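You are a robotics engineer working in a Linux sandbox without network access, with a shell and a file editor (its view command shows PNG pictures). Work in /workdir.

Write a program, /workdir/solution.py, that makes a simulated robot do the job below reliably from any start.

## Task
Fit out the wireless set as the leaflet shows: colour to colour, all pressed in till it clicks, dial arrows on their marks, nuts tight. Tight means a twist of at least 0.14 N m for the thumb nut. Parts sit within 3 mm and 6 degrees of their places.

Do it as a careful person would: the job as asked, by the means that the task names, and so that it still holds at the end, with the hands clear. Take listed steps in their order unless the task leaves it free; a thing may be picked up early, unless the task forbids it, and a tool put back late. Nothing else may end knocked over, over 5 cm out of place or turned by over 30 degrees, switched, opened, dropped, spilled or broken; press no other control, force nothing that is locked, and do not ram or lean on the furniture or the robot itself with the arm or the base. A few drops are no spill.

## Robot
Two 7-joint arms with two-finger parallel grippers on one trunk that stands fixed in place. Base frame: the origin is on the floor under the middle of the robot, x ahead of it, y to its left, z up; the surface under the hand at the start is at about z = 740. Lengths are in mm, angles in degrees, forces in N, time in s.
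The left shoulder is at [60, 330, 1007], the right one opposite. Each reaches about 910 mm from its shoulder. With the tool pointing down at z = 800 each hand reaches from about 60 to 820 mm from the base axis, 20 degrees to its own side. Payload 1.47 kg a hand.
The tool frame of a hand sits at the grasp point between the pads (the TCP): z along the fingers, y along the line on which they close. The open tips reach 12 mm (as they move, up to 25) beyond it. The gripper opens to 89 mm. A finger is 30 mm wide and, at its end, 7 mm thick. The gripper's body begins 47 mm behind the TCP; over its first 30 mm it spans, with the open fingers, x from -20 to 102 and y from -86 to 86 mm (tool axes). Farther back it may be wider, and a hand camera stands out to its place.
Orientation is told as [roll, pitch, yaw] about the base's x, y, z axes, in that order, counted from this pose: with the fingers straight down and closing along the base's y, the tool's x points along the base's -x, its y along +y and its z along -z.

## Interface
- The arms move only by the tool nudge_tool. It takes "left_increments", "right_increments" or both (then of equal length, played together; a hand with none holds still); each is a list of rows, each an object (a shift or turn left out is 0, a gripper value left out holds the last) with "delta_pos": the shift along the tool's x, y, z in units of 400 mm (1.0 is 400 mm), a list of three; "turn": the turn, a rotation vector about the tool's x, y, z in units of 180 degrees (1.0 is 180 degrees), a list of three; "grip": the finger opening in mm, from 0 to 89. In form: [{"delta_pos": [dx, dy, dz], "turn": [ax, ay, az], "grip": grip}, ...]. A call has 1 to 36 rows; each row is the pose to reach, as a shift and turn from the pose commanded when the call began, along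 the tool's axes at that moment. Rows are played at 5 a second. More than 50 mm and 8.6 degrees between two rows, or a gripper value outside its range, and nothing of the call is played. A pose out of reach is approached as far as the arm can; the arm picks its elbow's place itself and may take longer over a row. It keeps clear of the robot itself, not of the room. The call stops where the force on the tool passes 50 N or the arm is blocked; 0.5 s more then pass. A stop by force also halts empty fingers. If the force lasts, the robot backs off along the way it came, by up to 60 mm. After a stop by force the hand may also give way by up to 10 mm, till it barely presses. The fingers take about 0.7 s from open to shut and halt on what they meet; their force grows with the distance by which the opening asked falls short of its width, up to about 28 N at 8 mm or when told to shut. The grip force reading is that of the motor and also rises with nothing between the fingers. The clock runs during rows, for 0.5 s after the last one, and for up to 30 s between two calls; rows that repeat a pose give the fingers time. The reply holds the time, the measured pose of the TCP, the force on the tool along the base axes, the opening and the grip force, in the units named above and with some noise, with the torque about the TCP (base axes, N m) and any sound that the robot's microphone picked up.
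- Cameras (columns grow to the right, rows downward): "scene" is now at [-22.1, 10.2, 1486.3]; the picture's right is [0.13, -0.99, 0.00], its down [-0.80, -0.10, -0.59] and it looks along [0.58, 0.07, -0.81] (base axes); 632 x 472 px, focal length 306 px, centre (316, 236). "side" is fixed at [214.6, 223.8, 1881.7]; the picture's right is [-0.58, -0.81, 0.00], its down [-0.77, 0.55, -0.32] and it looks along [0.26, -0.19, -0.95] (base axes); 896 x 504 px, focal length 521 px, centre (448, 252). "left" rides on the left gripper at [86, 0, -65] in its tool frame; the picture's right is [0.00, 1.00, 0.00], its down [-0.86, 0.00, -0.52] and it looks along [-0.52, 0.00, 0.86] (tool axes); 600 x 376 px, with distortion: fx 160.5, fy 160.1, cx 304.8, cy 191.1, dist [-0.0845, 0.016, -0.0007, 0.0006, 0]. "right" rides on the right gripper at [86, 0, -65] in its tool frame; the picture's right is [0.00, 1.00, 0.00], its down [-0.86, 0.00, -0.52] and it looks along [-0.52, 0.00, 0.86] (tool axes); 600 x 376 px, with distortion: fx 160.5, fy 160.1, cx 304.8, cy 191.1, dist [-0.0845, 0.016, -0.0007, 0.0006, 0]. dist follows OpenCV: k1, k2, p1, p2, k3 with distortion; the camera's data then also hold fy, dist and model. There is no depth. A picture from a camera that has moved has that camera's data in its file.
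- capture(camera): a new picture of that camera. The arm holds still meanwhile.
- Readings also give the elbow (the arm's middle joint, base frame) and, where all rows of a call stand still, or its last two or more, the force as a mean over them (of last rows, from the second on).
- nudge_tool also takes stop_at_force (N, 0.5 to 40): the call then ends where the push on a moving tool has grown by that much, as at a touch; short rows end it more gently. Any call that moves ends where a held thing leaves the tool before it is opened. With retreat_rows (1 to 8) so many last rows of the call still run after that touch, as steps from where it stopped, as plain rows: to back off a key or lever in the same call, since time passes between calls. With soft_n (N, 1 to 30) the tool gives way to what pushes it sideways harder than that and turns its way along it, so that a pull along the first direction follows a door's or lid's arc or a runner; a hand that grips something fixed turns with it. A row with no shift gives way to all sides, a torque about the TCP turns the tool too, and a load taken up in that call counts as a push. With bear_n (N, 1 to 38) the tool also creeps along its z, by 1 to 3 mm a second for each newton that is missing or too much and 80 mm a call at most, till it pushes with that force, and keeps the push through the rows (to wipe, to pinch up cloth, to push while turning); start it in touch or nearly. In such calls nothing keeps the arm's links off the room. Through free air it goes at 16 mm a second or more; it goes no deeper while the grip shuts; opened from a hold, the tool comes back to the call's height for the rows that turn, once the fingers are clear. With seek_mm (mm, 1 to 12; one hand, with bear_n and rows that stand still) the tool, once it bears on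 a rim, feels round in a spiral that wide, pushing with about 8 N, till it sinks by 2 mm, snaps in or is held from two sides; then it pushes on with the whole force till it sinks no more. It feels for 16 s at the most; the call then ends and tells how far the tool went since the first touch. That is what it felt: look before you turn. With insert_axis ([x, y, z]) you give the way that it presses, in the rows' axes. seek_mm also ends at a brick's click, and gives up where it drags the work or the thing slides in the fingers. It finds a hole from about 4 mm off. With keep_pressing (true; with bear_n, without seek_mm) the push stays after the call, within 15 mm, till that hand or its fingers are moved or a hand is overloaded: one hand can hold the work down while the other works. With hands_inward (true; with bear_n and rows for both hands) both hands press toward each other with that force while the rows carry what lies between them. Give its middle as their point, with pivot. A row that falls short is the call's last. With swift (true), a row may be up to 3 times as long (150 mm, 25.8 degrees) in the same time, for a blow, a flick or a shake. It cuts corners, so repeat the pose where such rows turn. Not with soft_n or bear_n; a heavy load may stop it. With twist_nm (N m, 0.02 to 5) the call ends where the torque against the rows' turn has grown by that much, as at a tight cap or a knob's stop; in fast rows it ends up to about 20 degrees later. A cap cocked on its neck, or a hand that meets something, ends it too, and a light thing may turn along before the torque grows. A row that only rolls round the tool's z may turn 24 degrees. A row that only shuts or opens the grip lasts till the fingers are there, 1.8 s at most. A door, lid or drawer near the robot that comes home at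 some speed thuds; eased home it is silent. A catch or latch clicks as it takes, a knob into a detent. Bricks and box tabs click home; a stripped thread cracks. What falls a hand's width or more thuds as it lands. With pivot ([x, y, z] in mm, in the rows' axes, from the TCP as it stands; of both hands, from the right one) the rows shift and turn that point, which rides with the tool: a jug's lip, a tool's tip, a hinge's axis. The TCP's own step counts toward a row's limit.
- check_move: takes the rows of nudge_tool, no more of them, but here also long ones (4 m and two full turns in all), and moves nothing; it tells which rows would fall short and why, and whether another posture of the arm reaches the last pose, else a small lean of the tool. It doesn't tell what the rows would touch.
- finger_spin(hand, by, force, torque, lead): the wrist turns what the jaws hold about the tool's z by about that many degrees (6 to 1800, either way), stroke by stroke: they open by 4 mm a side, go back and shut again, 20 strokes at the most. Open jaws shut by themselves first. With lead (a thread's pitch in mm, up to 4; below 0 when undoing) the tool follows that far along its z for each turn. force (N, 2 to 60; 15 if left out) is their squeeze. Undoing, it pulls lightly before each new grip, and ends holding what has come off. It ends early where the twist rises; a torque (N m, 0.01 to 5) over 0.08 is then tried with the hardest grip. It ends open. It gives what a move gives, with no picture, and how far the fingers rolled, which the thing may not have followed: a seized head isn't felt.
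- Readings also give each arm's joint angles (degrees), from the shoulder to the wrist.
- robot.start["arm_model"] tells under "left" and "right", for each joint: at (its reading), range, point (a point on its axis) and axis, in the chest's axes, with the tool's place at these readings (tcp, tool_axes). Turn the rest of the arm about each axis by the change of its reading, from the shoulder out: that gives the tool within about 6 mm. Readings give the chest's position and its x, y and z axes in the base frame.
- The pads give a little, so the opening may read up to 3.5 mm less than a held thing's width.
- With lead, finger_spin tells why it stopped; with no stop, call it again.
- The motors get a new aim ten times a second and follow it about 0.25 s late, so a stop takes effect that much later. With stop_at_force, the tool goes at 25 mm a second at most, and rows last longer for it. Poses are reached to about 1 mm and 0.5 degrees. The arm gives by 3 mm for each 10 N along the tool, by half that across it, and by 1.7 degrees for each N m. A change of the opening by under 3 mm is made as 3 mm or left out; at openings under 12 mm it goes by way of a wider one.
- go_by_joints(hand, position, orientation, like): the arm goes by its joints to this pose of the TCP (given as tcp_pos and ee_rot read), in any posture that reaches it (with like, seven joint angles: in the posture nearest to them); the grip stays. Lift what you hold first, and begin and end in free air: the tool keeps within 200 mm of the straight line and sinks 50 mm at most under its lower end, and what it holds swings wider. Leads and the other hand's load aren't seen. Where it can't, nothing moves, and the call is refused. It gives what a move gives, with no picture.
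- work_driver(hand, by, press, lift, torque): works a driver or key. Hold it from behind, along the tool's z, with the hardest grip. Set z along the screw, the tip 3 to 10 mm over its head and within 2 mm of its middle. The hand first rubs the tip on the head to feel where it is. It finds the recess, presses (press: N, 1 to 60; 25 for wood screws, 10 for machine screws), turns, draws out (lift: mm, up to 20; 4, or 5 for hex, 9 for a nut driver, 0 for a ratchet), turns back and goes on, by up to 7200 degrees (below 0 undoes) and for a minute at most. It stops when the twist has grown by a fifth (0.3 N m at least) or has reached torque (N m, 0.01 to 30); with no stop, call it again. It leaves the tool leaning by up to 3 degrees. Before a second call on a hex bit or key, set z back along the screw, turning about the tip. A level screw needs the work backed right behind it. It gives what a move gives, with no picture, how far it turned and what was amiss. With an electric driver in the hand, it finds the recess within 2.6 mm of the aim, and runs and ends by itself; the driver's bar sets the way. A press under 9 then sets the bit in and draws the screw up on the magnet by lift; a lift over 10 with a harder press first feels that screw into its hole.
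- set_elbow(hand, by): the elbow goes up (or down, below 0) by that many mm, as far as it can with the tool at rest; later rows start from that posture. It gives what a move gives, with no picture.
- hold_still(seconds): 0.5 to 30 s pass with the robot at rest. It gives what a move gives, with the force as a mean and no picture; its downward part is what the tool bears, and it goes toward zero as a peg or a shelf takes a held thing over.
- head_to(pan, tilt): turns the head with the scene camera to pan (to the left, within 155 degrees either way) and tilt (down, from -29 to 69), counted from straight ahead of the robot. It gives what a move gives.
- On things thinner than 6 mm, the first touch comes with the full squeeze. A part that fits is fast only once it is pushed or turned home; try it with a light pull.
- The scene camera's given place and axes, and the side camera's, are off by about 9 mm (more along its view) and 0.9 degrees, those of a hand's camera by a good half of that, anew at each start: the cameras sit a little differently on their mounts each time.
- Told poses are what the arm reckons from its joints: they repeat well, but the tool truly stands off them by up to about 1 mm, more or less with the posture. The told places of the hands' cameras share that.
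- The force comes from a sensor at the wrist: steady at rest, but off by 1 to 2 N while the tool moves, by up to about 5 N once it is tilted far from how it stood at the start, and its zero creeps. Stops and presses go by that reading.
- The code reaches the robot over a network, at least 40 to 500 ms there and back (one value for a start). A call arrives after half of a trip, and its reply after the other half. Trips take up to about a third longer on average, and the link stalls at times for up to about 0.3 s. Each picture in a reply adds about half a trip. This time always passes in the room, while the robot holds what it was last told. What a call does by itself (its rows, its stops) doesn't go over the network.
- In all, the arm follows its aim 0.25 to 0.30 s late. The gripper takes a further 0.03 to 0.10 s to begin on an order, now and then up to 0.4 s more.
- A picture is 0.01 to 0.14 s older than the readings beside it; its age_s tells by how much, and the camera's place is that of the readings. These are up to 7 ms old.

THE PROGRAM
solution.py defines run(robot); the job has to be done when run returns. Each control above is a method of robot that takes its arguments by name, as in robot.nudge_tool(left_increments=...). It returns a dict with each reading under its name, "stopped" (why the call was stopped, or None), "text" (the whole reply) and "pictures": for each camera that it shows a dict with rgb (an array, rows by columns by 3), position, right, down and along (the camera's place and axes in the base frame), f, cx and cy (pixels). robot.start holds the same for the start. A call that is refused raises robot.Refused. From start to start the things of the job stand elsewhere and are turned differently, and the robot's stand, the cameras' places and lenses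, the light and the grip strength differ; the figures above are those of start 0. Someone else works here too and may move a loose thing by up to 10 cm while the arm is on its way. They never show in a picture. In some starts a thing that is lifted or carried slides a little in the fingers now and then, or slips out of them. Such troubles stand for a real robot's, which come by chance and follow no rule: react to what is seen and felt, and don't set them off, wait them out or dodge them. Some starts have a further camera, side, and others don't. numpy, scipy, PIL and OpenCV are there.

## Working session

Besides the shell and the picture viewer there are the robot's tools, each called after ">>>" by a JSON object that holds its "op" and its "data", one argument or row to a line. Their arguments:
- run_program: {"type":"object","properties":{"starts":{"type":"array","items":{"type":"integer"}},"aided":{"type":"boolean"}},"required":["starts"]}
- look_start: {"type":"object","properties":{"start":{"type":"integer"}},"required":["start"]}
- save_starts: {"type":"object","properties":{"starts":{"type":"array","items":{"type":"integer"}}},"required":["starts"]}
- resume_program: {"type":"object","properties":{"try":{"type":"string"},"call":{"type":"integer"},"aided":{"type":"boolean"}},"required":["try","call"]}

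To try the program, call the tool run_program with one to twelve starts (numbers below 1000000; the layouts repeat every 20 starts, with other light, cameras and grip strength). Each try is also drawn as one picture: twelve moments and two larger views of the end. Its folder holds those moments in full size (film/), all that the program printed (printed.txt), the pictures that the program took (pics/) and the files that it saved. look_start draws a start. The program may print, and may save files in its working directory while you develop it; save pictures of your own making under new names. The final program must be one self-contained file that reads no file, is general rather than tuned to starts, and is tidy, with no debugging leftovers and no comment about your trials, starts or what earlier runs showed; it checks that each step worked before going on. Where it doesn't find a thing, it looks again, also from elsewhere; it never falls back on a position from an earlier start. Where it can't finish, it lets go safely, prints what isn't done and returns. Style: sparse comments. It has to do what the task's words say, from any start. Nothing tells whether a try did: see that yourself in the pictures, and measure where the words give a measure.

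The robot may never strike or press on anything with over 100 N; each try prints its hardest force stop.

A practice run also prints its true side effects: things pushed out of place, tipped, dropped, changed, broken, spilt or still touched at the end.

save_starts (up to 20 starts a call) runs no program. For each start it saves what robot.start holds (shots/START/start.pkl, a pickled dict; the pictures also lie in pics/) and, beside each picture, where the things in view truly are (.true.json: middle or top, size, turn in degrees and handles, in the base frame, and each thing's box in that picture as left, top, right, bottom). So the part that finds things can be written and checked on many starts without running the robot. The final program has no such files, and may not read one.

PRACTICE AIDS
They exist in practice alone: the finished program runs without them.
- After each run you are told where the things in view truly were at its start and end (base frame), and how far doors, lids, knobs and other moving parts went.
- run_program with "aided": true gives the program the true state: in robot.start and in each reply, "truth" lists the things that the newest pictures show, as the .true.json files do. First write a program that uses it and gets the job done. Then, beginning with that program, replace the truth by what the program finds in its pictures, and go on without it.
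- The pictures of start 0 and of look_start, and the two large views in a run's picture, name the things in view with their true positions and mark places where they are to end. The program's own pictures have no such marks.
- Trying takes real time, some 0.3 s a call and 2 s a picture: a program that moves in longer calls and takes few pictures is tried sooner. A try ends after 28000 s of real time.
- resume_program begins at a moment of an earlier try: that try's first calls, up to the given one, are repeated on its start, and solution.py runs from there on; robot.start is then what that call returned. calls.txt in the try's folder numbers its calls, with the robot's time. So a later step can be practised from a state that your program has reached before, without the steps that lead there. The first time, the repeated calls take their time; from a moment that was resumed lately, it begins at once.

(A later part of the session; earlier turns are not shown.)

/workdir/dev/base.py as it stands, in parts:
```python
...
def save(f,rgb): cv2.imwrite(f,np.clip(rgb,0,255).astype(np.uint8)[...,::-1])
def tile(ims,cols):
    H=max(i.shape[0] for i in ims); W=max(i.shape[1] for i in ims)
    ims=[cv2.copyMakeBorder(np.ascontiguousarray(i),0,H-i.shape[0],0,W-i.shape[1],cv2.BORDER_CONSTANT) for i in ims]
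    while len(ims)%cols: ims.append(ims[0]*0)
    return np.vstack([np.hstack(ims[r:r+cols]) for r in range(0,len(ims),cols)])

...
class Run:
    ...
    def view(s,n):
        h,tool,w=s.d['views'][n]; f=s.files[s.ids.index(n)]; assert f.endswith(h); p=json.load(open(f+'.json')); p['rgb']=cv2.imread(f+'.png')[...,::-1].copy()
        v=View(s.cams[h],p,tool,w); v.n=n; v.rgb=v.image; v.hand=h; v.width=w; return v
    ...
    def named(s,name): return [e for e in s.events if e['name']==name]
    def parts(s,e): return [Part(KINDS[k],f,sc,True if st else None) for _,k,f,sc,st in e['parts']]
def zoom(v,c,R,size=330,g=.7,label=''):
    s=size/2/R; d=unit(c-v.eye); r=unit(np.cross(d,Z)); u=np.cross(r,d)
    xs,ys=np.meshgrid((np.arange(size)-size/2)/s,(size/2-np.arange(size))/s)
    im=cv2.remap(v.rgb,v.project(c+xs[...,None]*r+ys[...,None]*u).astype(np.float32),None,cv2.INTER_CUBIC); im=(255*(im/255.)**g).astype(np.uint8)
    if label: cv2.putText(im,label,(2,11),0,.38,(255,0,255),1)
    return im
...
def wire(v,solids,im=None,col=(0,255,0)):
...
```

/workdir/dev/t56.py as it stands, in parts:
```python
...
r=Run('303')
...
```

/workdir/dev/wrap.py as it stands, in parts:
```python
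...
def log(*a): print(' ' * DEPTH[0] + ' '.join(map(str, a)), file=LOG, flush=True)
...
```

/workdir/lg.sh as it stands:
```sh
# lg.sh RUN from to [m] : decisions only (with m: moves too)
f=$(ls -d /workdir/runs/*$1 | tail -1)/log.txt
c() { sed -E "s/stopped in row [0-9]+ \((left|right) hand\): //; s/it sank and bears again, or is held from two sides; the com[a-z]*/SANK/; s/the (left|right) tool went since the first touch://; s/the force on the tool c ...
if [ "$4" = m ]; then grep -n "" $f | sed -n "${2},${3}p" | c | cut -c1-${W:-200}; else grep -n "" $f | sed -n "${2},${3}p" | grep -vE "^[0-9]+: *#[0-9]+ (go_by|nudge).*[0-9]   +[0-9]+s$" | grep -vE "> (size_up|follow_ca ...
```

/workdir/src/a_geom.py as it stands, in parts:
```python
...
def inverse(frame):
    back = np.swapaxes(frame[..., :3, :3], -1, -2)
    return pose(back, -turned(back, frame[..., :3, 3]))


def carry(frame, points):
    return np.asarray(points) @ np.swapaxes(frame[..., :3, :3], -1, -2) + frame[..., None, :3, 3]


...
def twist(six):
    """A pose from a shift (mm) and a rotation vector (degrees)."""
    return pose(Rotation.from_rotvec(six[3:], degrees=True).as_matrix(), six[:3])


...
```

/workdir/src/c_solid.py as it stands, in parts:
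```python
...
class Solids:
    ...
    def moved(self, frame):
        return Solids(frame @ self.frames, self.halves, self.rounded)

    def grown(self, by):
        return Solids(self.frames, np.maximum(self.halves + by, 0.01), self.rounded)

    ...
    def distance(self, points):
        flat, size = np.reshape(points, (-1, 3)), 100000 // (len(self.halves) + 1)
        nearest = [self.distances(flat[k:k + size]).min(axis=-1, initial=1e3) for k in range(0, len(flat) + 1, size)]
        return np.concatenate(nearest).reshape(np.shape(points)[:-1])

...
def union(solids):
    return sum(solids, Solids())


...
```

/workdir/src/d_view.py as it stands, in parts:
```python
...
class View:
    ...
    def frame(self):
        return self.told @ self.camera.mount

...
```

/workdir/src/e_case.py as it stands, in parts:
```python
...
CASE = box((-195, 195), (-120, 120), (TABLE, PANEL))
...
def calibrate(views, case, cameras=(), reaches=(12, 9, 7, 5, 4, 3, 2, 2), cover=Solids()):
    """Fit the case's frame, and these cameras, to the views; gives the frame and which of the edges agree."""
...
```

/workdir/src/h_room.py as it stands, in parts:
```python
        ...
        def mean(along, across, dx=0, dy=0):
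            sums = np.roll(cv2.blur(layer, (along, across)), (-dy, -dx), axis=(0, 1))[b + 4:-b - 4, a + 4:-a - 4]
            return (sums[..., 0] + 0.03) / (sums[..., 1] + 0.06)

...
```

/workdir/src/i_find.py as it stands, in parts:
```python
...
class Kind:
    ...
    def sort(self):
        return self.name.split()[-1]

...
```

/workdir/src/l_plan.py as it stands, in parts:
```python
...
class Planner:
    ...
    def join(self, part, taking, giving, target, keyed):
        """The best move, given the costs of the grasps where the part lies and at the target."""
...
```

```bash
cd /workdir && W=200 bash lg.sh 014_start502 918 962 m | cut -c1-200; W=200 bash lg.sh 014_start500 1290 1302 m; sed -n 1,200p dev/base.py | grep -n "def \|class " 
```

```text
918:  #667 go_by r t=1363 [680.4 -193.7 829.5] [0 -9 -90] F [0 0.6 -1.3] g 88.3 [stops so far: 1]
919:  > size_up <red coil [680.1 -212.2 801.5] z[0 0 100] x90 s=0.68 | T-off [-0.1 0.2 -13.5] yaw=-90.0 tilt=0> [v662 v665 v668]
920:  < size_up True <red coil [679.6 -211.8 801.5] z[0 0 100] x91 s=0.61 | T-off [0.4 -0.2 -13.5] yaw=-90.0 tilt=0>
921: < inspect [v662 v665 v668] <red coil [679.6 -211.8 801.5] z[0 0 100] x91 s=0.61 | T-off [0.4 -0.2 -13.5] yaw=-90.0 tilt=0>
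922: > route <red coil [679.6 -211.8 801.5] z[0 0 100] x91 s=0.61 | T-off [0.4 -0.2 -13.5] yaw=-90.0 tilt=0> seat red coil True
923: < route move 1.3 [grip right w19 [-0 0.1 38 ] z[0 0 -100] x-90] -> [477.2 84 876.5] z[0 0 100] x84 SEAT
924: > close_on <red coil [679.6 -211.8 801.5] z[0 0 100] x91 s=0.61 | T-off [0.4 -0.2 -13.5] yaw=-90.0 tilt=0> grip right w19 [-0 0.1 38 ] z[0 0 -100] x-90
925:  #669 go_by r t=1368 [679.7 -211.3 884.5] [-0 0 -179] F [0 0.3 -1.2] g 88.3 [stops so far: 1]
926:  #671 nudge r t=1369 [679.8 -212.4 861.9] [-0 0 -179] F [0.4 0.5 -1 ] g 38.4 [stops so far: 1]
927:  #672 nudge r t=1371 [679.7 -211.7 839.3] [-0 0 -179] F [0.3 0.4 -1.1] g 38.4 {saf: 7}  [stops so far: 1]
928:  #673 nudge r t=1372 [679.7 -211.7 839.3] [-0 0 -179] F [0.1 0.3 -1 ] g 19.2 [stops so far: 1]
929: < close_on  <red coil [679.6 -211.8 801.5] z[0 0 100] x91 s=0.61 | T-off [0.4 -0.2 -13.5] yaw=-89.0 tilt=0>
930: #674 nudge r t=1374 [679.5 -212 851.1] [-0 0 -179] F [0 0.6 -2 ] g 19.2 [stops so far: 1]
931: #675 nudge r t=1375 [679.7 -211.8 894.1] [-0 0 -179] F [-0.1 0.4 -2.1] g 19.2 [stops so far: 1]
932: > insert right <red coil [680 -211.7 856.1] z[0 0 100] x91 s=0.61 | T-off [0 -0.3 -13.1] yaw=-89.0 tilt=0> seat red coil arr(2, 4, 4)
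933:  #676 go_by r t=1376 [473.4 10.7 968.9] [2 2 173] F [4.9 -17.7 -1.4] g 20.3 [stops so far: 1]
934:  #677 go_by r t=1378 [469.2 65.2 963.5] [1 0 174] F [0.2 2.5 -2.4] g 0.0 stopped (right): the held thing left the tool [stops so far: 1]
935:  ~ the right arm was stopped: stopped (right hand): the held thing left the tool; the commanded pose is
936:  ~ the red coil slipped out
937: ! insert TROUBLE the red coil slipped out
938:! advance TROUBLE the red coil slipped out
939:> recover
940: > seek_near <red coil None s=0.61 > [469.3 64.6 925.5]
941:  #678 nudge r t=1379 [471 63.5 963.2] [1 0 174] F [0.1 0.3 -1.3] g 88.8 [stops so far: 1]
942:  #679 go_by r t=1381 [506.4 86.3 1026.5] [0 11 -150] F [0.2 0.4 -1.6] g 88.8 [stops so far: 1]
943:  #680 go_by r t=1382 [506.6 86.1 915.7] [0 11 -150] F [-0.1 0.2 -1 ] g 88.8 [stops so far: 1]
944:  #682 go_by r t=1384 [430.1 -0.1 1080.2] [0 0 -90] g 88.8 [stops so far: 1]
945:  #683 go_by r t=1386 [447.9 77.3 936.5] [-0 -4 -30] F [0.2 0.4 -1.3] g 88.8 [stops so far: 1]
946:  #685 go_by r t=1388 [458.3 18.9 986.2] [0 -4 -30] F [0.2 0.7 -1.1] g 88.8 [stops so far: 1]
947:  #686 go_by r t=1391 [426.7 -7.4 941.1] [0 11 -5] F [0.3 0.6 -1.3] g 88.8 [stops so far: 1]
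948:  STRAYED [53 2 -20 95 1 72 -2] [37 2 -3 95 1 72 -2]
949:  #688 go_by r t=1394 [504.7 -33.4 1106.3] [-0 11 -145] F [0.2 0.6 -1.2] g 88.8 [stops so far: 1]
950:  #689 go_by r t=1396 [525.4 23.7 915.8] [0 11 -145] F [0.3 0.4 -1.4] g 88.8 [stops so far: 1]
951:  > find [<red coil None s=0.61 >] [v681 v684 v687 v690] [469.3 64.6 833 ]
952:  < find  [<red coil [557.8 3.4 829.8] z[100 0 0] x-4 s=0.46 | T-off [3.2 -14.4 -2.8] yaw=104.0 tilt=90>]
953: < seek_near  <red coil [557.8 3.4 829.8] z[100 0 0] x-4 s=0.46 | T-off [3.2 -14.4 -2.8] yaw=104.0 tilt=90>
954:< recover 
955:> advance <red coil [557.8 3.4 829.8] z[100 0 0] x-4 s=0.46 | T-off [3.2 -14.4 -2.8] yaw=104.0 tilt=90> seat red coil
956: > inspect <red coil [557.8 3.4 829.8] z[100 0 0] x-4 s=0.46 | T-off [3.2 -14.4 -2.8] yaw=104.0 tilt=90>
957:  #691 go_by r t=1399 [557.7 -21.2 1159 ] [-0 11 -90] F [0 0.7 -1.1] g 88.8 [stops so far: 1]
958:  #692 go_by r t=1401 [558.4 -21 879.4] [0 11 -90] F [0.2 0.1 -1.3] g 88.8 [stops so far: 1]
959:  #694 go_by r t=1402 [516.3 -63.9 929.5] [0 11 -90] F [0.2 0.3 -1.2] g 88.8 [stops so far: 1]
960:  #695 go_by r t=1404 [564.1 -61.9 884.1] [-0 -24 -4] F [0 0.4 -1 ] g 88.8 [stops so far: 1]
961:  #697 go_by r t=1406 [429.2 -360.3 1079.9] [-0 0 -135] F [0.4 0.6 -1.1] g 88.8 [stops so far: 1]
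962:  #698 go_by r t=1409 [604.8 3.6 878.2] [0 -9 -180] F [0.4 0.3 -1 ] g 88.8 [stops so far: 1]
1290:  #929 nudge r t=1802 [664.6 -310.8 861.1] [0 15 179] g 38.8
1291:  #930 nudge r t=1804 [670.7 -310.8 838.6] [0 15 179] g 38.8 {saf: 7}  
1292:  #931 nudge r t=1805 [670.7 -310.7 838.9] [0 15 179] F [0.1 0.4 0 ] g 19.2
1293: < close_on  <red coil [680.8 -310.7 801.5] z[0 0 100] x89 s=0.63 | T-off [0.2 -1.3 -13.5] yaw=-90.0 tilt=1>
1294: #932 nudge r t=1806 [670.6 -310.7 851.4] [0 15 179] F [0.3 0.5 -1.3] g 19.2
1295: #933 nudge r t=1808 [670.8 -310.7 894.3] [0 15 179] F [0.3 0.5 -1 ] g 19.2
1296: > insert right <red coil [681.1 -310.8 856.3] z[0 0 100] x89 s=0.63 | T-off [-0.1 -1.2 -12.3] yaw=-90.0 tilt=1> seat red coil arr(2, 4, 4)
1297:  #934 go_by r t=1810 [488.9 -111.7 971.1] [2 16 178] F [5.4 -16.3 2 ] g 21.6
1298:  STRAYED [45 2 -9 120 -12 46 45] [62 -2 -27 123 -15 48 45]
1299:  #935 go_by r t=1811 [487.8 -66.4 966.6] [2 16 180] F [-1.1 1.3 -1.9] g 0.0 stopped (right): the held thing left the tool 
1300:  ~ the right arm was stopped: stopped (right hand): the held thing left the tool; the commanded pose is
1301:  ~ the red coil slipped out
1302: ! insert TROUBLE the red coil slipped out
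5:def new_mounts(): return {c:Camera() for c in ('left','right')}
6:def load(f,cams):
11:def ortho(v,F,x0,x1,y0,y1,z,s):
15:def save(f,rgb): cv2.imwrite(f,np.clip(rgb,0,255).astype(np.uint8)[...,::-1])
16:def tile(ims,cols):
22:def dataset(n,kinds=('low',)):
29:def draw(v,shape,frame,R=None,size=160,g=.7,label=''):
38:def kind_of(name):
41:def nearest_views(V,c,cover,n=6):
45:class Run:
46:    def __init__(s,name):
51:    def view(s,n):
54:    def views(s,a,b): return [s.view(n) for n in s.ids if a<n<=b]
55:    def named(s,name): return [e for e in s.events if e['name']==name]
56:    def parts(s,e): return [Part(KINDS[k],f,sc,True if st else None) for _,k,f,sc,st in e['parts']]
57:def zoom(v,c,R,size=330,g=.7,label=''):
63:def arms_of(r):
64:    class R: start=r.start
66:def put(arm,q,w):
68:def wire(v,solids,im=None,col=(0,255,0)):
```

```bash
cd /workdir; cat > dev/hits.py <<'E'
# unexpected forces in free moves, thuds: python dev/hits.py 014
import sys,glob,re
def vec(s): return [float(x) for x in re.findall(r'-?\d+\.?\d*',s)]
for d in sorted(glob.glob(f'/workdir/runs/{sys.argv[1]}_*{sys.argv[2] if len(sys.argv)>2 else ""}')):
    L=open(d+'/log.txt').read().split('\n'); stack=[]; out=[]
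    for i,l in enumerate(L):
        s=l.strip(); depth=len(l)-len(l.lstrip())
        if s.startswith('> '): stack=stack[:depth]+[s.split()[1]]
        if s.startswith('#'):
            ctx=stack[:depth]; F=vec(s.split('F [')[1].split(']')[0]); f=sum(x*x for x in F)**.5
            snd=re.search(r'heard: (thud|crash)',s)
            if snd or (f>7 and ('go_by' in s or not {'push','key_in','feel_in','tighten','press_home'}&set(ctx))): out.append(f"{i+1}:{s.split()[1][:2]}/{ctx[-1] if ctx else ''}:{f:.0f}{snd.group(1) if snd else ''}")
    print(d[-3:],' '.join(out)[:520])
E
python dev/hits.py 014
```

```text
500 1297:go/insert:17 1821:go/insert:12 1822:go/insert:11 1823:go/insert:11 1892:go/insert:13 1893:go/insert:13 1894:go/insert:13 1961:go/insert:14 1962:go/insert:14 1963:go/insert:13 2083:go/insert:16 2084:go/insert:15 2085:go/insert:14 3070:nu/height_in:1thud
502 933:go/insert:18
503 1205:nu/close_on:7 2614:nu/close_on:9 2783:go/insert:13 2784:go/insert:12 2785:go/insert:11 2906:go/insert:13 2907:go/insert:13 2908:go/insert:13 3019:go/insert:14 3020:go/insert:14 3021:go/insert:13 3105:go/insert:14 3106:go/insert:13 3107:go/insert:13
504 1528:go/insert:27 1529:go/insert:26 1530:go/insert:25 1536:nu/recover:12 1676:go/insert:13 1677:go/insert:12 1678:go/insert:11 1808:go/insert:10 1809:go/insert:10 1810:go/insert:10
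507 
509 1663:go/insert:28 1664:go/insert:25 1665:go/insert:25 2147:go/insert:29 2148:go/insert:21 2149:go/insert:21 3029:go/inspect:14 3030:go/inspect:14 3031:go/inspect:13 3214:go/inspect:13 3215:go/inspect:12 3216:go/inspect:11
510 1532:go/insert:19 1533:go/insert:16 1534:go/insert:15 1621:go/insert:24 1622:go/insert:22 1623:go/insert:21 1691:nu/close_on:8 1692:nu/close_on:17
511 2391:go/sweep:12 2392:go/sweep:12 2393:go/sweep:12
514 438:go/insert:4thud 2867:nu/lay_down:17 2868:nu/lay_down:30
515 182:go/insert:0thud 1883:go/insert:12 1884:go/insert:12 1885:go/insert:13 3605:go/inspect:10 4088:go/inspect:14 4113:go/inspect:21 4114:go/inspect:21 4115:go/inspect:21 4119:go/inspect:29 4120:go/inspect:28 4121:go/inspect:28 4124:go/inspect:8
517 350:go/seek_near:0thud 1917:go/insert:26 1918:go/insert:26 1919:go/insert:26 1925:nu/recover:13 2247:go/insert:2thud
519 574:nu/let_go:9 1165:nu/advance:9
```

```bash
cd /workdir && W=170 bash lg.sh 014_start500 1812 1828 m; echo; W=170 bash lg.sh 014_start500 3060 3074 m | tail -9; echo; W=170 bash lg.sh 014_start511 2386 2395 m; echo;  W=170 bash lg.sh 014_start514 2860 2872 m
```

```text
1812:  #1317 go_by l t=2417 [516.1 397.9 880.9] [-0 0 177] F [-0.7 -0.2 -1 ] g 88.8
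1813:  #1319 nudge l t=2419 [516.1 397.5 858.6] [-0 0 177] g 62.8
1814:  #1320 nudge l t=2421 [516.4 397.5 836 ] [0 0 177] g 62.8 {saf: 7}  
1815:  #1321 nudge l t=2423 [516.4 397.4 835.9] [-0 0 177] g 43.6
1816: < close_on 
1817: #1322 nudge l t=2424 [516 397.5 848.2] [-0 0 177] F [-1 -0.1 -1.4] g 43.6
1818: #1323 nudge l t=2426 [516.1 397.5 890.9] [-0 0 177] F [-0.6 -0.1 -1.3] g 43.6
1819: > insert left <silver valve [516.2 397.6 859.4] z[0 0 100] x-89 s=0.55 | T-off [-92.2 -478.6 12.6] yaw=76.0 tilt=7> seat silver valve arr(1, 4, 4)
1820:  #1324 go_by l t=2428 [430.3 179.9 1080 ] [-0 0 -135] F [-0.8 -0.2 -1.3] g 43.6
1821:  #1325 go_by l t=2430 [434.5 -79.8 950.6] [1 -0 -95] F [5.9 3.6 10 ] g 43.2
1822:  #1326 go_by l t=2431 [433.8 -79.9 950.7] [1 -0 -95] F [5.1 3.3 9.6] g 43.2
1823:  #1327 go_by l t=2432 [433.5 -80 950.6] [1 -0 -95] F [4.8 3.3 9.5] g 43.2
1824:  ~ the left arm did not get there
1825:  ~ there is no room for the hand
1826: ! insert TROUBLE there is no room for the hand
1827:! advance TROUBLE there is no room for the hand
1828:> recover

3066:  #2291 nudge r t=3912 [429.2 9 891.2] [0 -0 -97] g 57.6
3067:  #2292 nudge r t=3914 [429.5 9.3 931.5] [0 -0 -97] F [-0.1 0.6 -1 ] g 57.6
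3068: < let_go  right
3069: > height_in <blue valve [429.6 9.4 849.7] z[0 0 100] x-1 s=0.66 > seat blue valve
3070:  #2293 nudge r t=3915 [429.5 9.3 931.3] [0 -0 -97] F [-0.1 0.7 -1 ] g 88.4 [heard: thud, thud]
3071:  #2294 go_by r t=3917 [433.7 3 922.5] [0 -7 -60] F [-0.1 0.4 -1.1] g 88.4
3072:  #2296 go_by r t=3919 [429.2 -179.9 1079.8] [0 0 -135] F [-0.3 0.8 -1 ] g 88.4
3073:  #2297 go_by r t=3922 [438.1 4 922 ] [-0 -24 150] F [-0.2 0.8 -1.1] g 88.4
3074: < height_in  <blue valve [429.9 8.7 874.9] z[0 0 100] x-1 s=0.06 >

2386:< recover 
2387:> review
2388: > sweep
2389:  #1743 nudge l t=3361 [611.7 -155.4 883.1] [0 15 144] g 88.8 [stops so far: 2]
2390:  #1744 go_by l t=3362 [547 -30.2 1164 ] [0 16 144] g 88.8 [stops so far: 2]
2391:  #1745 go_by l t=3364 [664.3 195.2 901.9] [-0 -0 -180] F [1.2 1.2 11.9] g 87.6 [stops so far: 2]
2392:  #1746 go_by l t=3365 [664.3 195.6 901.4] [-0 -0 180] F [-0.7 1.7 12.2] g 87.3 [stops so far: 2]
2393:  #1747 go_by l t=3366 [664.3 195.6 901.4] [-0 -0 180] F [-0.7 1.8 12.2] g 87.3 [stops so far: 2]
2394:  ~ the left arm did not get there
2395:  #1748 go_by l t=3367 [561.5 194.1 1001.4] [-0 -1 180] g 88.8 [stops so far: 2]

2860:  #2190 go_by r t=3712 [331.3 -439.7 1130.1] [0 0 -60] F [-1.7 -0.1 0 ] g 88.8 [stops so far: 11]
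2861:  > fit_hold left <silver valve [531 58.5 962.9] z[0 -1 100] x120 s=0.47 | T-off [196 249.5 -98.9] yaw=-91.0 tilt=0> [v2185 v2189 v2191]
2862:  < fit_hold [[531.3 59 962.7] z[0 -1 100] x120 0.45 0.44]
2863: < show_hold  left <silver valve [531 58.5 962.9] z[0 -1 100] x120 s=0.47 | T-off [196 249.5 -98.9] yaw=-91.0 tilt=0>
2864: > lay_down left <silver valve [531 58.5 962.9] z[0 -1 100] x120 s=0.47 | T-off [196 249.5 -98.9] yaw=-91.0 tilt=0> arr(240, 4, 4)
2865:  #2192 go_by l t=3715 [487.6 372.8 1054.3] [-0 15 102] F [4 -1.7 -1.9] g 42.8 [stops so far: 11]
2866:  #2193 go_by l t=3716 [491.4 512.7 864.3] [0 15 102] F [4.3 -1.5 -1.8] g 42.8 [stops so far: 11]
2867:  #2194 nudge l t=3717 [494.7 512.9 859.4] [-1 15 102] F [2.5 -5.2 16.3] g 42.8 [stops so far: 11]
2868:  #2195 nudge l t=3718 [493.2 517.1 858.8] [-1 15 102] F [0.7 -3.2 30.3] g 42.8 [stops so far: 11]
2869:  > study_hold left <silver valve [493.8 515.7 831.6] z[-1 -1 100] x120 s=0.47 | T-off [233.2 -207.7 32.4] yaw=-91.0 tilt=0>
2870:   > fit_hold left <silver valve [493.8 515.7 831.6] z[-1 -1 100] x120 s=0.47 | T-off [233.2 -207.7 32.4] yaw=-91.0 tilt=0> [v2196]
2871:   < fit_hold [[494.7 511.7 832.6] z[-1 0 100] x120 0.43 0.32]
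2872:  < study_hold [650.5 172.4 0 ] z[0 0 100] x-90
```

```bash
cd /workdir && sed -n 45,80p dev/base.py; cat > dev/t80.py <<'E'
# view n with the modelled parts: python dev/t80.py RUN:n ...
import sys; exec(open('/workdir/dev/base.py').read())
ims=[]
for a in sys.argv[1:]:
    name,n=a.split(':'); r=Run(name); n=int(n); v=r.view(n)
    e=[e for e in r.events if e['n0']<=n and e['parts']][-1]
    ims.append(wire(v,union(p.solids for p in r.parts(e))))
save('/tmp/a.png',tile(ims,2))
E
python dev/t80.py 014_start514:2196 && echo ok
```

```text
class Run:
    def __init__(s,name):
        s.dir=sorted(glob.glob(f'/workdir/runs/*{name}'))[-1]; d=s.d=pickle.load(open(s.dir+'/events.pkl','rb')); s.events=d['events']
        s.cams={h:Camera(*d['cams'][h]) for h in HANDS}; r=d['room']; s.room=Room(r['case'],r['trays']); s.start=d['start']
        s.room.__dict__.update({k:(Solids(*v) if k in('extras','back','holders','stands') else v) for k,v in r.items()}); s.room.stands=s.room.stands if 'stands' in r else s.room.back
        s.ids=sorted(d['views']); s.files=sorted((f[:-4] for f in glob.glob(s.dir+'/pics/*.png') if '/000_' not in f),key=lambda f:int(f.split('/')[-1].split('_')[0]))
    def view(s,n):
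        h,tool,w=s.d['views'][n]; f=s.files[s.ids.index(n)]; assert f.endswith(h); p=json.load(open(f+'.json')); p['rgb']=cv2.imread(f+'.png')[...,::-1].copy()
        v=View(s.cams[h],p,tool,w); v.n=n; v.rgb=v.image; v.hand=h; v.width=w; return v
    def views(s,a,b): return [s.view(n) for n in s.ids if a<n<=b]
    def named(s,name): return [e for e in s.events if e['name']==name]
    def parts(s,e): return [Part(KINDS[k],f,sc,True if st else None) for _,k,f,sc,st in e['parts']]
def zoom(v,c,R,size=330,g=.7,label=''):
    s=size/2/R; d=unit(c-v.eye); r=unit(np.cross(d,Z)); u=np.cross(r,d)
    xs,ys=np.meshgrid((np.arange(size)-size/2)/s,(size/2-np.arange(size))/s)
    im=cv2.remap(v.rgb,v.project(c+xs[...,None]*r+ys[...,None]*u).astype(np.float32),None,cv2.INTER_CUBIC); im=(255*(im/255.)**g).astype(np.uint8)
    if label: cv2.putText(im,label,(2,11),0,.38,(255,0,255),1)
    return im
def arms_of(r):
    class R: start=r.start
    st=dict(r.start,clicks=0); return [Arm(R,h,st) for h in HANDS]
def put(arm,q,w):
    st=arm.state; t=arm.kin.forward(np.array(q,float))[0]; st[arm.hand+'_joint angles']=q; st[arm.hand+'_ee_rot']=to_angles(t[:3,:3]); st[arm.hand+'_tcp_pos']=t[:3,3]; st[arm.hand+'_grip_width']=w
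def wire(v,solids,im=None,col=(0,255,0)):
    im=v.image.copy() if im is None else im
    for f,h,rd in zip(solids.frames,solids.halves,solids.rounded):
        if rd: L=[np.c_[circle(40)[:,:2]*h[0],np.full(40,s*h[2])] for s in (-1,1)]
        else:
            c=np.array(list(itertools.product((-1,1),repeat=3)))*h; L=[np.linspace(c[i],c[j],150) for i in range(8) for j in range(i) if bin(i^j).count('1')==1]
        P=carry(f,np.concatenate(L)); P=P[unit(P-v.eye)@v.frame[:3,2]>.3]
        for x,y in v.project(P):
            if 0<=x<600 and 0<=y<376: im[int(y),int(x)]=col
    return im
ok
```

View /tmp/a.png

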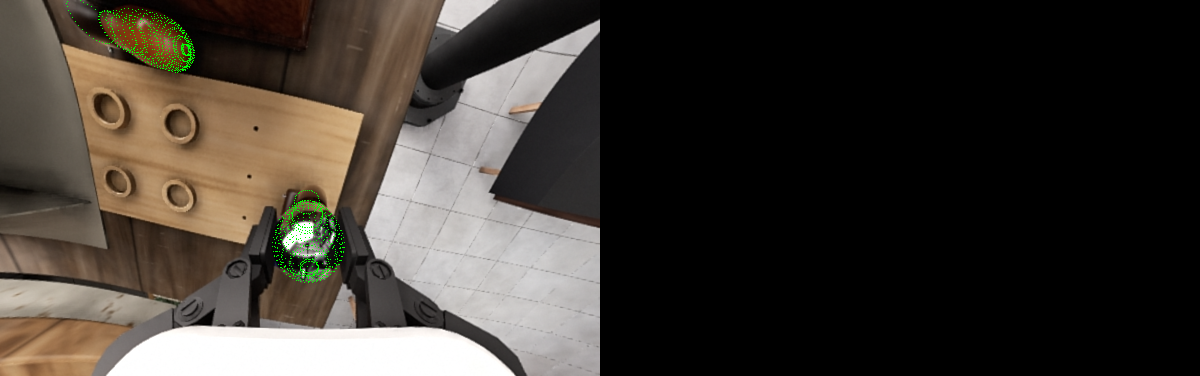

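```bash
cd /workdir && cat > dev/t81.py <<'E'
import sys; exec(open('/workdir/dev/base.py').read())
r=Run('014_start514'); n=2196
e=[e for e in r.events if e['n0']<=n and e['parts']][-1]
for p in r.parts(e):
    if 'valve' in p.kind.name: print(p.kind.name,None if p.frame is None else p.frame[:3,3].round(),p.seat)
ims=[zoom(r.view(2196),np.array([494,513,790.]),60,400)]
for n in (2185,2189): ims.append(zoom(r.view(n),np.array([531,58.5,962.]),70,400))
save('/tmp/a.png',tile(ims,3))
E
python dev/t81.py; W=150 bash lg.sh 014_start514 2872 2885 m;  W=150 bash lg.sh 014_start514 2835 2850 | head
```

```text
silver valve [728. 308. 867.] True
blue valve None None
silver valve [494. 516. 832.] None
orange valve [697. 392. 759.] None
2872:  < study_hold [650.5 172.4 0 ] z[0 0 100] x-90
2873:  #2197 go_by l t=3720 [491.6 513.6 864.1] [-0 15 87] F [3.8 -1.6 -2 ] g 42.8 [stops so far: 11]
2874:  #2198 nudge l t=3721 [491.3 513.2 849.3] [-0 15 87] F [4 -1.4 -1.9] g 42.8 [stops so far: 11]
2875:  #2199 nudge l t=3722 [491.1 513.2 849.3] [-0 15 87] F [4 -1.5 -1.9] g 42.8 [stops so far: 11]
2876:  #2200 nudge l t=3724 [491.5 513.6 837.4] [-0 15 87] F [4.1 -1.6 -1.6] g 42.8 {saf: 4}  [stops so far: 11]
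2877:  #2201 nudge l t=3726 [491.4 513.4 831.9] [-0 15 87] F [4 -1.6 -1.4] g 42.8 {saf: 3} row 8 (left): FORCE asked; t [stops so far: 11]
2878:  > let_go left <silver valve [491.4 511.8 804.7] z[0 0 100] x105 s=0.47 | T-off [235.6 -203.8 59.3] yaw=-91.0 tilt=0>
2879:   #2202 nudge l t=3727 [491.4 513.4 831.9] [-0 15 87] F [4.2 -2 -1.5] g 57.6 [stops so far: 11]
2880:   #2203 nudge l t=3728 [491.8 516.3 841.9] [-0 15 87] F [4.3 -1.8 -1.8] g 57.6 [stops so far: 11]
2881:   #2204 nudge l t=3729 [491.5 527 880.1] [-0 15 87] F [4.4 -1.7 -2 ] g 57.6 [stops so far: 11]
2882:  < let_go  left
2883: < lay_down  left
2884:< recover 
2885:> advance <silver valve [491.4 511.7 804 ] z[0 0 100] x105 s=0.47 | T-off [235.6 -203.7 60 ] yaw=-91.0 tilt=0> seat silver valve
2835:   #2169 nudge l t=3671 [725.5 129.4 916.9] [-0 15 162] F [4 -1.4 -1.7] g 42.8 [stops so far: 11]
2836:   #2170 nudge l t=3673 [725.2 129.2 910.9] [-0 15 162] F [4.3 -1.8 -0.8] g 42.8 {saf: 5} row 10 (left): FORCE asked;  [stops so far: 11]
2837:   #2171 nudge l t=3674 [726.6 127.3 916.3] [0 16 162] F [4.1 -1.7 -1.6] g 42.8 [stops so far: 11]
2838:   #2172 nudge l t=3677 [726.6 127.1 910.8] [0 16 162] F [3.7 -1.3 -0.4] g 42.8 {saf: 5} row 10 (left): FORCE asked;  [stops so far: 11]
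2839:   #2173 nudge l t=3678 [728.6 127.6 917.3] [0 15 162] F [4.1 -1.5 -1.4] g 42.8 [stops so far: 11]
2840:   #2174 nudge l t=3681 [728.1 127.6 910.8] [-0 15 162] F [3.8 -1.3 -0.9] g 42.8 {saf: 5} row 9 (left): FORCE asked; t [stops so far: 11]
2841:   #2175 nudge l t=3682 [729.8 128.7 917.6] [0 16 162] F [3.8 -1.5 -1.9] g 42.8 [stops so far: 11]
2842:   #2176 nudge l t=3684 [730 128.7 911.1] [0 16 162] F [3.8 -1.1 -0.6] g 42.8 {saf: 5} row 9 (left): FORCE asked; t [stops so far: 11]
2843:   #2177 nudge l t=3686 [728.5 130.4 917.2] [-0 15 162] F [4.1 -1.5 -1.6] g 42.8 [stops so far: 11]
2844:   #2178 nudge l t=3688 [728.6 132 909.1] [-0 15 162] F [4.1 -1.3 -1.3] g 42.8 {saf: 5} row 11 (left): FORCE asked;  [stops so far: 11]
```

View /tmp/a.png

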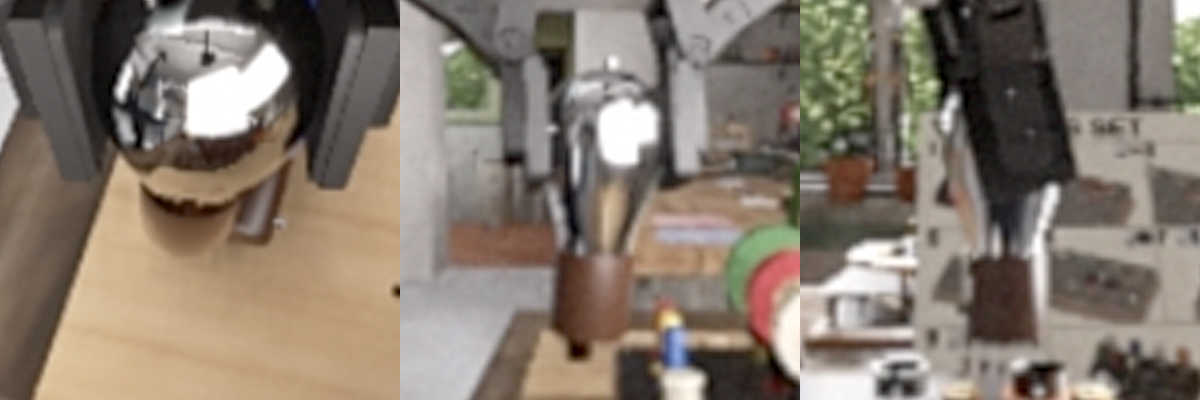

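```bash
cd /workdir && mkdir -p dev/src_bak4 && cp src/*.py dev/src_bak4/ && grep -n "class Part" -A32 src/*.py | cut -d- -f3- | cut -c1-170; grep -n "def calibrate" -A42 src/e_case.py | cut -c1-190; cat dev/ed.py
```

```text
src/i_find.py:78:class Part:
    kind: Kind
    frame: np.ndarray = None
    score: float = 0.0
    seat: "Seat" = None
    troubles: int = 0
    fell_at: np.ndarray = None
    missed: list = field(default_factory=list)

    @property
    def solids(self):
        return Solids() if self.frame is None else self.kind.shape.solids.moved(self.frame)

    def fall(self):
        self.frame, self.fell_at = None, self.frame[:3, 3]


def levelled(kind, frames):
    """Round parts spun about their axis till their y lies level."""
    return frames @ pose(spin(Z, np.degrees(np.arctan2(-frames[..., 2, 1], -frames[..., 2, 0])) * kind.round))


def gaps(kind, frames, ground):
    return ground.distance(carry(frames, kind.shape.hull)).min(axis=-1)


def settled(kind, frames, ground):
    """The nearest poses in which the part rests squarely."""
    ups = spin(Y, np.array(kind.rests))[:, 2] @ levelled(kind, frames)[:, :3, :3].swapaxes(1, 2)
    frames = pose(align(ups[np.arange(len(ups)), ups[..., 2].argmax(axis=1)], Z) @ frames[:, :3, :3], frames[:, :3, 3])
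    gap = gaps(kind, frames, ground)
    return shifted(frames, np.outer(np.where(np.abs(gap - kind.raised) < np.abs(gap), kind.raised, 0) - gap, Z))

96:def calibrate(views, case, cameras=(), reaches=(12, 9, 7, 5, 4, 3, 2, 2), cover=Solids()):
97-    """Fit the case's frame, and these cameras, to the views; gives the frame and which of the edges agree."""
98-    def apply(x):
99-        for camera, six in zip(cameras, x[4:].reshape(-1, 6)):
100-            camera.mount = twist(six)
101-        return case @ twist([x[0], x[1], 0, 0, 0, x[2]])
102-
103-    def misfit(x):
104-        frame = apply(x)
105-        errors = [dot(view.project(carry(frame, points)) - pixels, normals) + x[3] for view, (points, pixels, normals) in zip(views, edges)]
106-        return np.concatenate(errors + [x / spread])
107-
108-    spread = np.r_[np.multiply((1, 1, 0.1), reaches[0] ** 2 / 7), 0.3, np.tile([6, 6, 10, 0.7, 0.7, 0.7], len(cameras))]
109-    x = np.concatenate([np.zeros(4)] + [untwist(camera.mount) for camera in cameras])
110-    for reach in reaches:
111-        edges = [panel_edges(view, apply(x), reach, cover) for view in views]
112-        fit = least_squares(misfit, x, loss="cauchy", f_scale=max(0.3, reach / 6), max_nfev=8, x_scale=spread)
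113-        x = fit.x
114-    return apply(x), np.abs(fit.fun[:-len(x)]) < 0.6
115-
116-
117-def tune(views, guesses, cameras):
118-    """Calibrate from ever other starts till each camera shows the panel's edges where they belong; gives the case's frame."""
119-    dice, results = np.random.default_rng(0), []
120-    for tries in range(20):
121-        case = calibrate(views, guesses[tries % len(guesses)], cameras)[0]
122-        agreeing = np.array([calibrate([view], case, (), (2,))[1].sum() for view in views])
123-        counts = np.array([np.average(np.r_[agreeing, 0], weights=[view.camera is camera for view in views] + [0.01]) for camera in cameras])
124-        results.append((counts.min(), case, [camera.mount for camera in cameras]))
125-        if counts.min() > 260:
126-            break
127-        guesses = [case] if counts.max() > 260 else guesses
128-        for camera in itertools.compress(cameras, counts <= 260):
129-            camera.mount = pose(pos=dice.normal(0, 8, 3))
130-    count, case, mounts = max(results, key=lambda result: result[0])
131-    if count < 160:
132-        raise Trouble("the panel was not recognised")
133-    for camera, mount in zip(cameras, mounts):
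134-        camera.mount = mount
135-    return case
136-
137-
138-def balance(views, case, camera):
def sub(f,a,b):
    f='/workdir/'+(f if '/' in f else __import__('glob').glob(f'/workdir/src/{f}_*.py')[0][9:])
    s=open(f).read(); assert s.count(a)==1,(f,a,s.count(a)); open(f,'w').write(s.replace(a,b))
def cut(f,a,b,new):
    f='/workdir/'+(f if '/' in f else __import__('glob').glob(f'/workdir/src/{f}_*.py')[0][9:])
    s=open(f).read(); assert s.count(a)==1,(f,a,s.count(a)); i=s.index(a); j=s.index(b,i+1) if b else len(s); open(f,'w').write(s[:i]+new+s[j:])
```

```bash
cd /workdir && cat > dev/t82.py <<'E'
# how far can one view follow the case?
import sys; exec(open('/workdir/dev/base.py').read())
import collections
C=collections.defaultdict(list); rng=np.random.default_rng(0)
for name in sys.argv[1:]:
    r=Run(name); ev=[e for e in r.named('study_hold') if 'result' in e]
    for e in ev[:40:2]:
        n=[k for k in r.ids if k>e['n0']][0]; v=r.view(n); held=e['args'][0][5]
        if CASE.moved(r.room.case).distance(held[2][:3,3])>100: continue
        cover=union(p.solids for p in r.parts(e)).grown(1).moved(inverse(r.room.case))
        def fc(start,reaches):
            case,ag=calibrate([v],start,(),reaches,cover); return case,ag.sum(),ag.mean()
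        base,s,m=fc(e['result'],(5,3,2)); ok=s>25 and m>.5
        C['base'].append((s,m))
        if not ok: print(name,n,held[1],s,round(m,2)); continue
        for d in (4,8,14,22):
            a=rng.uniform(0,6.28); start=base@twist([d*np.cos(a),d*np.sin(a),0,0,0,rng.normal()*d/8])
            for reaches in ((5,3,2),(14,10,7,5,3,2),(24,16,10,7,5,3,2)):
                c,s,m=fc(start,reaches); p=carry(inverse(base),held[2][None,:3,3]); err=np.linalg.norm(carry(c,p)-carry(base,p))
                C[d,reaches[0]].append((err<1.5, s>25 and m>.5, s,m))
print('base',np.percentile(C.pop('base'),[2,10,50],axis=0).round(2).T)
for k,v in C.items():
    v=np.array(v); g,ok=v[:,0]>0,v[:,1]>0
    print(k,len(v),'right&ok',(g&ok).sum(),'wrong&ok',(~g&ok).sum(),'rejected',(~ok).sum(), 'wrong m',np.sort(v[~g&ok,3])[-4:].round(2), np.sort(v[~g&ok,2])[-4:])
E
time python dev/t82.py 014_start507 014_start502 014_start514 014_start519 014_start511
```

```text
014_start502 865 silver valve 0 nan
014_start502 943 blue valve 0 nan
base [[ 14.62  82.7  139.5 ]
 [   nan    nan    nan]]
(4, 5) 66 right&ok 66 wrong&ok 0 rejected 0 wrong m [] []
(4, 14) 66 right&ok 66 wrong&ok 0 rejected 0 wrong m [] []
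(4, 24) 66 right&ok 64 wrong&ok 1 rejected 1 wrong m [0.67] [31.]
(8, 5) 66 right&ok 38 wrong&ok 9 rejected 19 wrong m [0.62 0.63 0.66 0.68] [34. 51. 62. 77.]
(8, 14) 66 right&ok 66 wrong&ok 0 rejected 0 wrong m [] []
(8, 24) 66 right&ok 64 wrong&ok 2 rejected 0 wrong m [0.56 0.61] [28. 44.]
(14, 5) 66 right&ok 0 wrong&ok 14 rejected 52 wrong m [0.61 0.62 0.62 0.84] [33. 35. 39. 42.]
(14, 14) 66 right&ok 46 wrong&ok 10 rejected 10 wrong m [0.74 0.75 0.76 0.9 ] [42. 43. 55. 86.]
(14, 24) 66 right&ok 53 wrong&ok 7 rejected 6 wrong m [0.65 0.74 0.84 0.9 ] [35. 36. 38. 38.]
(22, 5) 66 right&ok 0 wrong&ok 9 rejected 57 wrong m [0.77 0.78 0.79 0.84] [41. 50. 54. 64.]
(22, 14) 66 right&ok 7 wrong&ok 18 rejected 41 wrong m [0.8  0.81 0.85 0.86] [52. 55. 65. 83.]
(22, 24) 66 right&ok 34 wrong&ok 14 rejected 18 wrong m [0.76 0.76 0.76 0.79] [42. 42. 44. 83.]/workdir/dev/t82.py:12: RuntimeWarning: Mean of empty slice.
  case,ag=calibrate([v],start,(),reaches,cover); return case,ag.sum(),ag.mean()
numpy/_core/_methods.py:144: RuntimeWarning: invalid value encountered in scalar divide
  ret = ret.dtype.type(ret / rcount)

real	0m55.079s
user	0m43.275s
sys	0m11.510s
```

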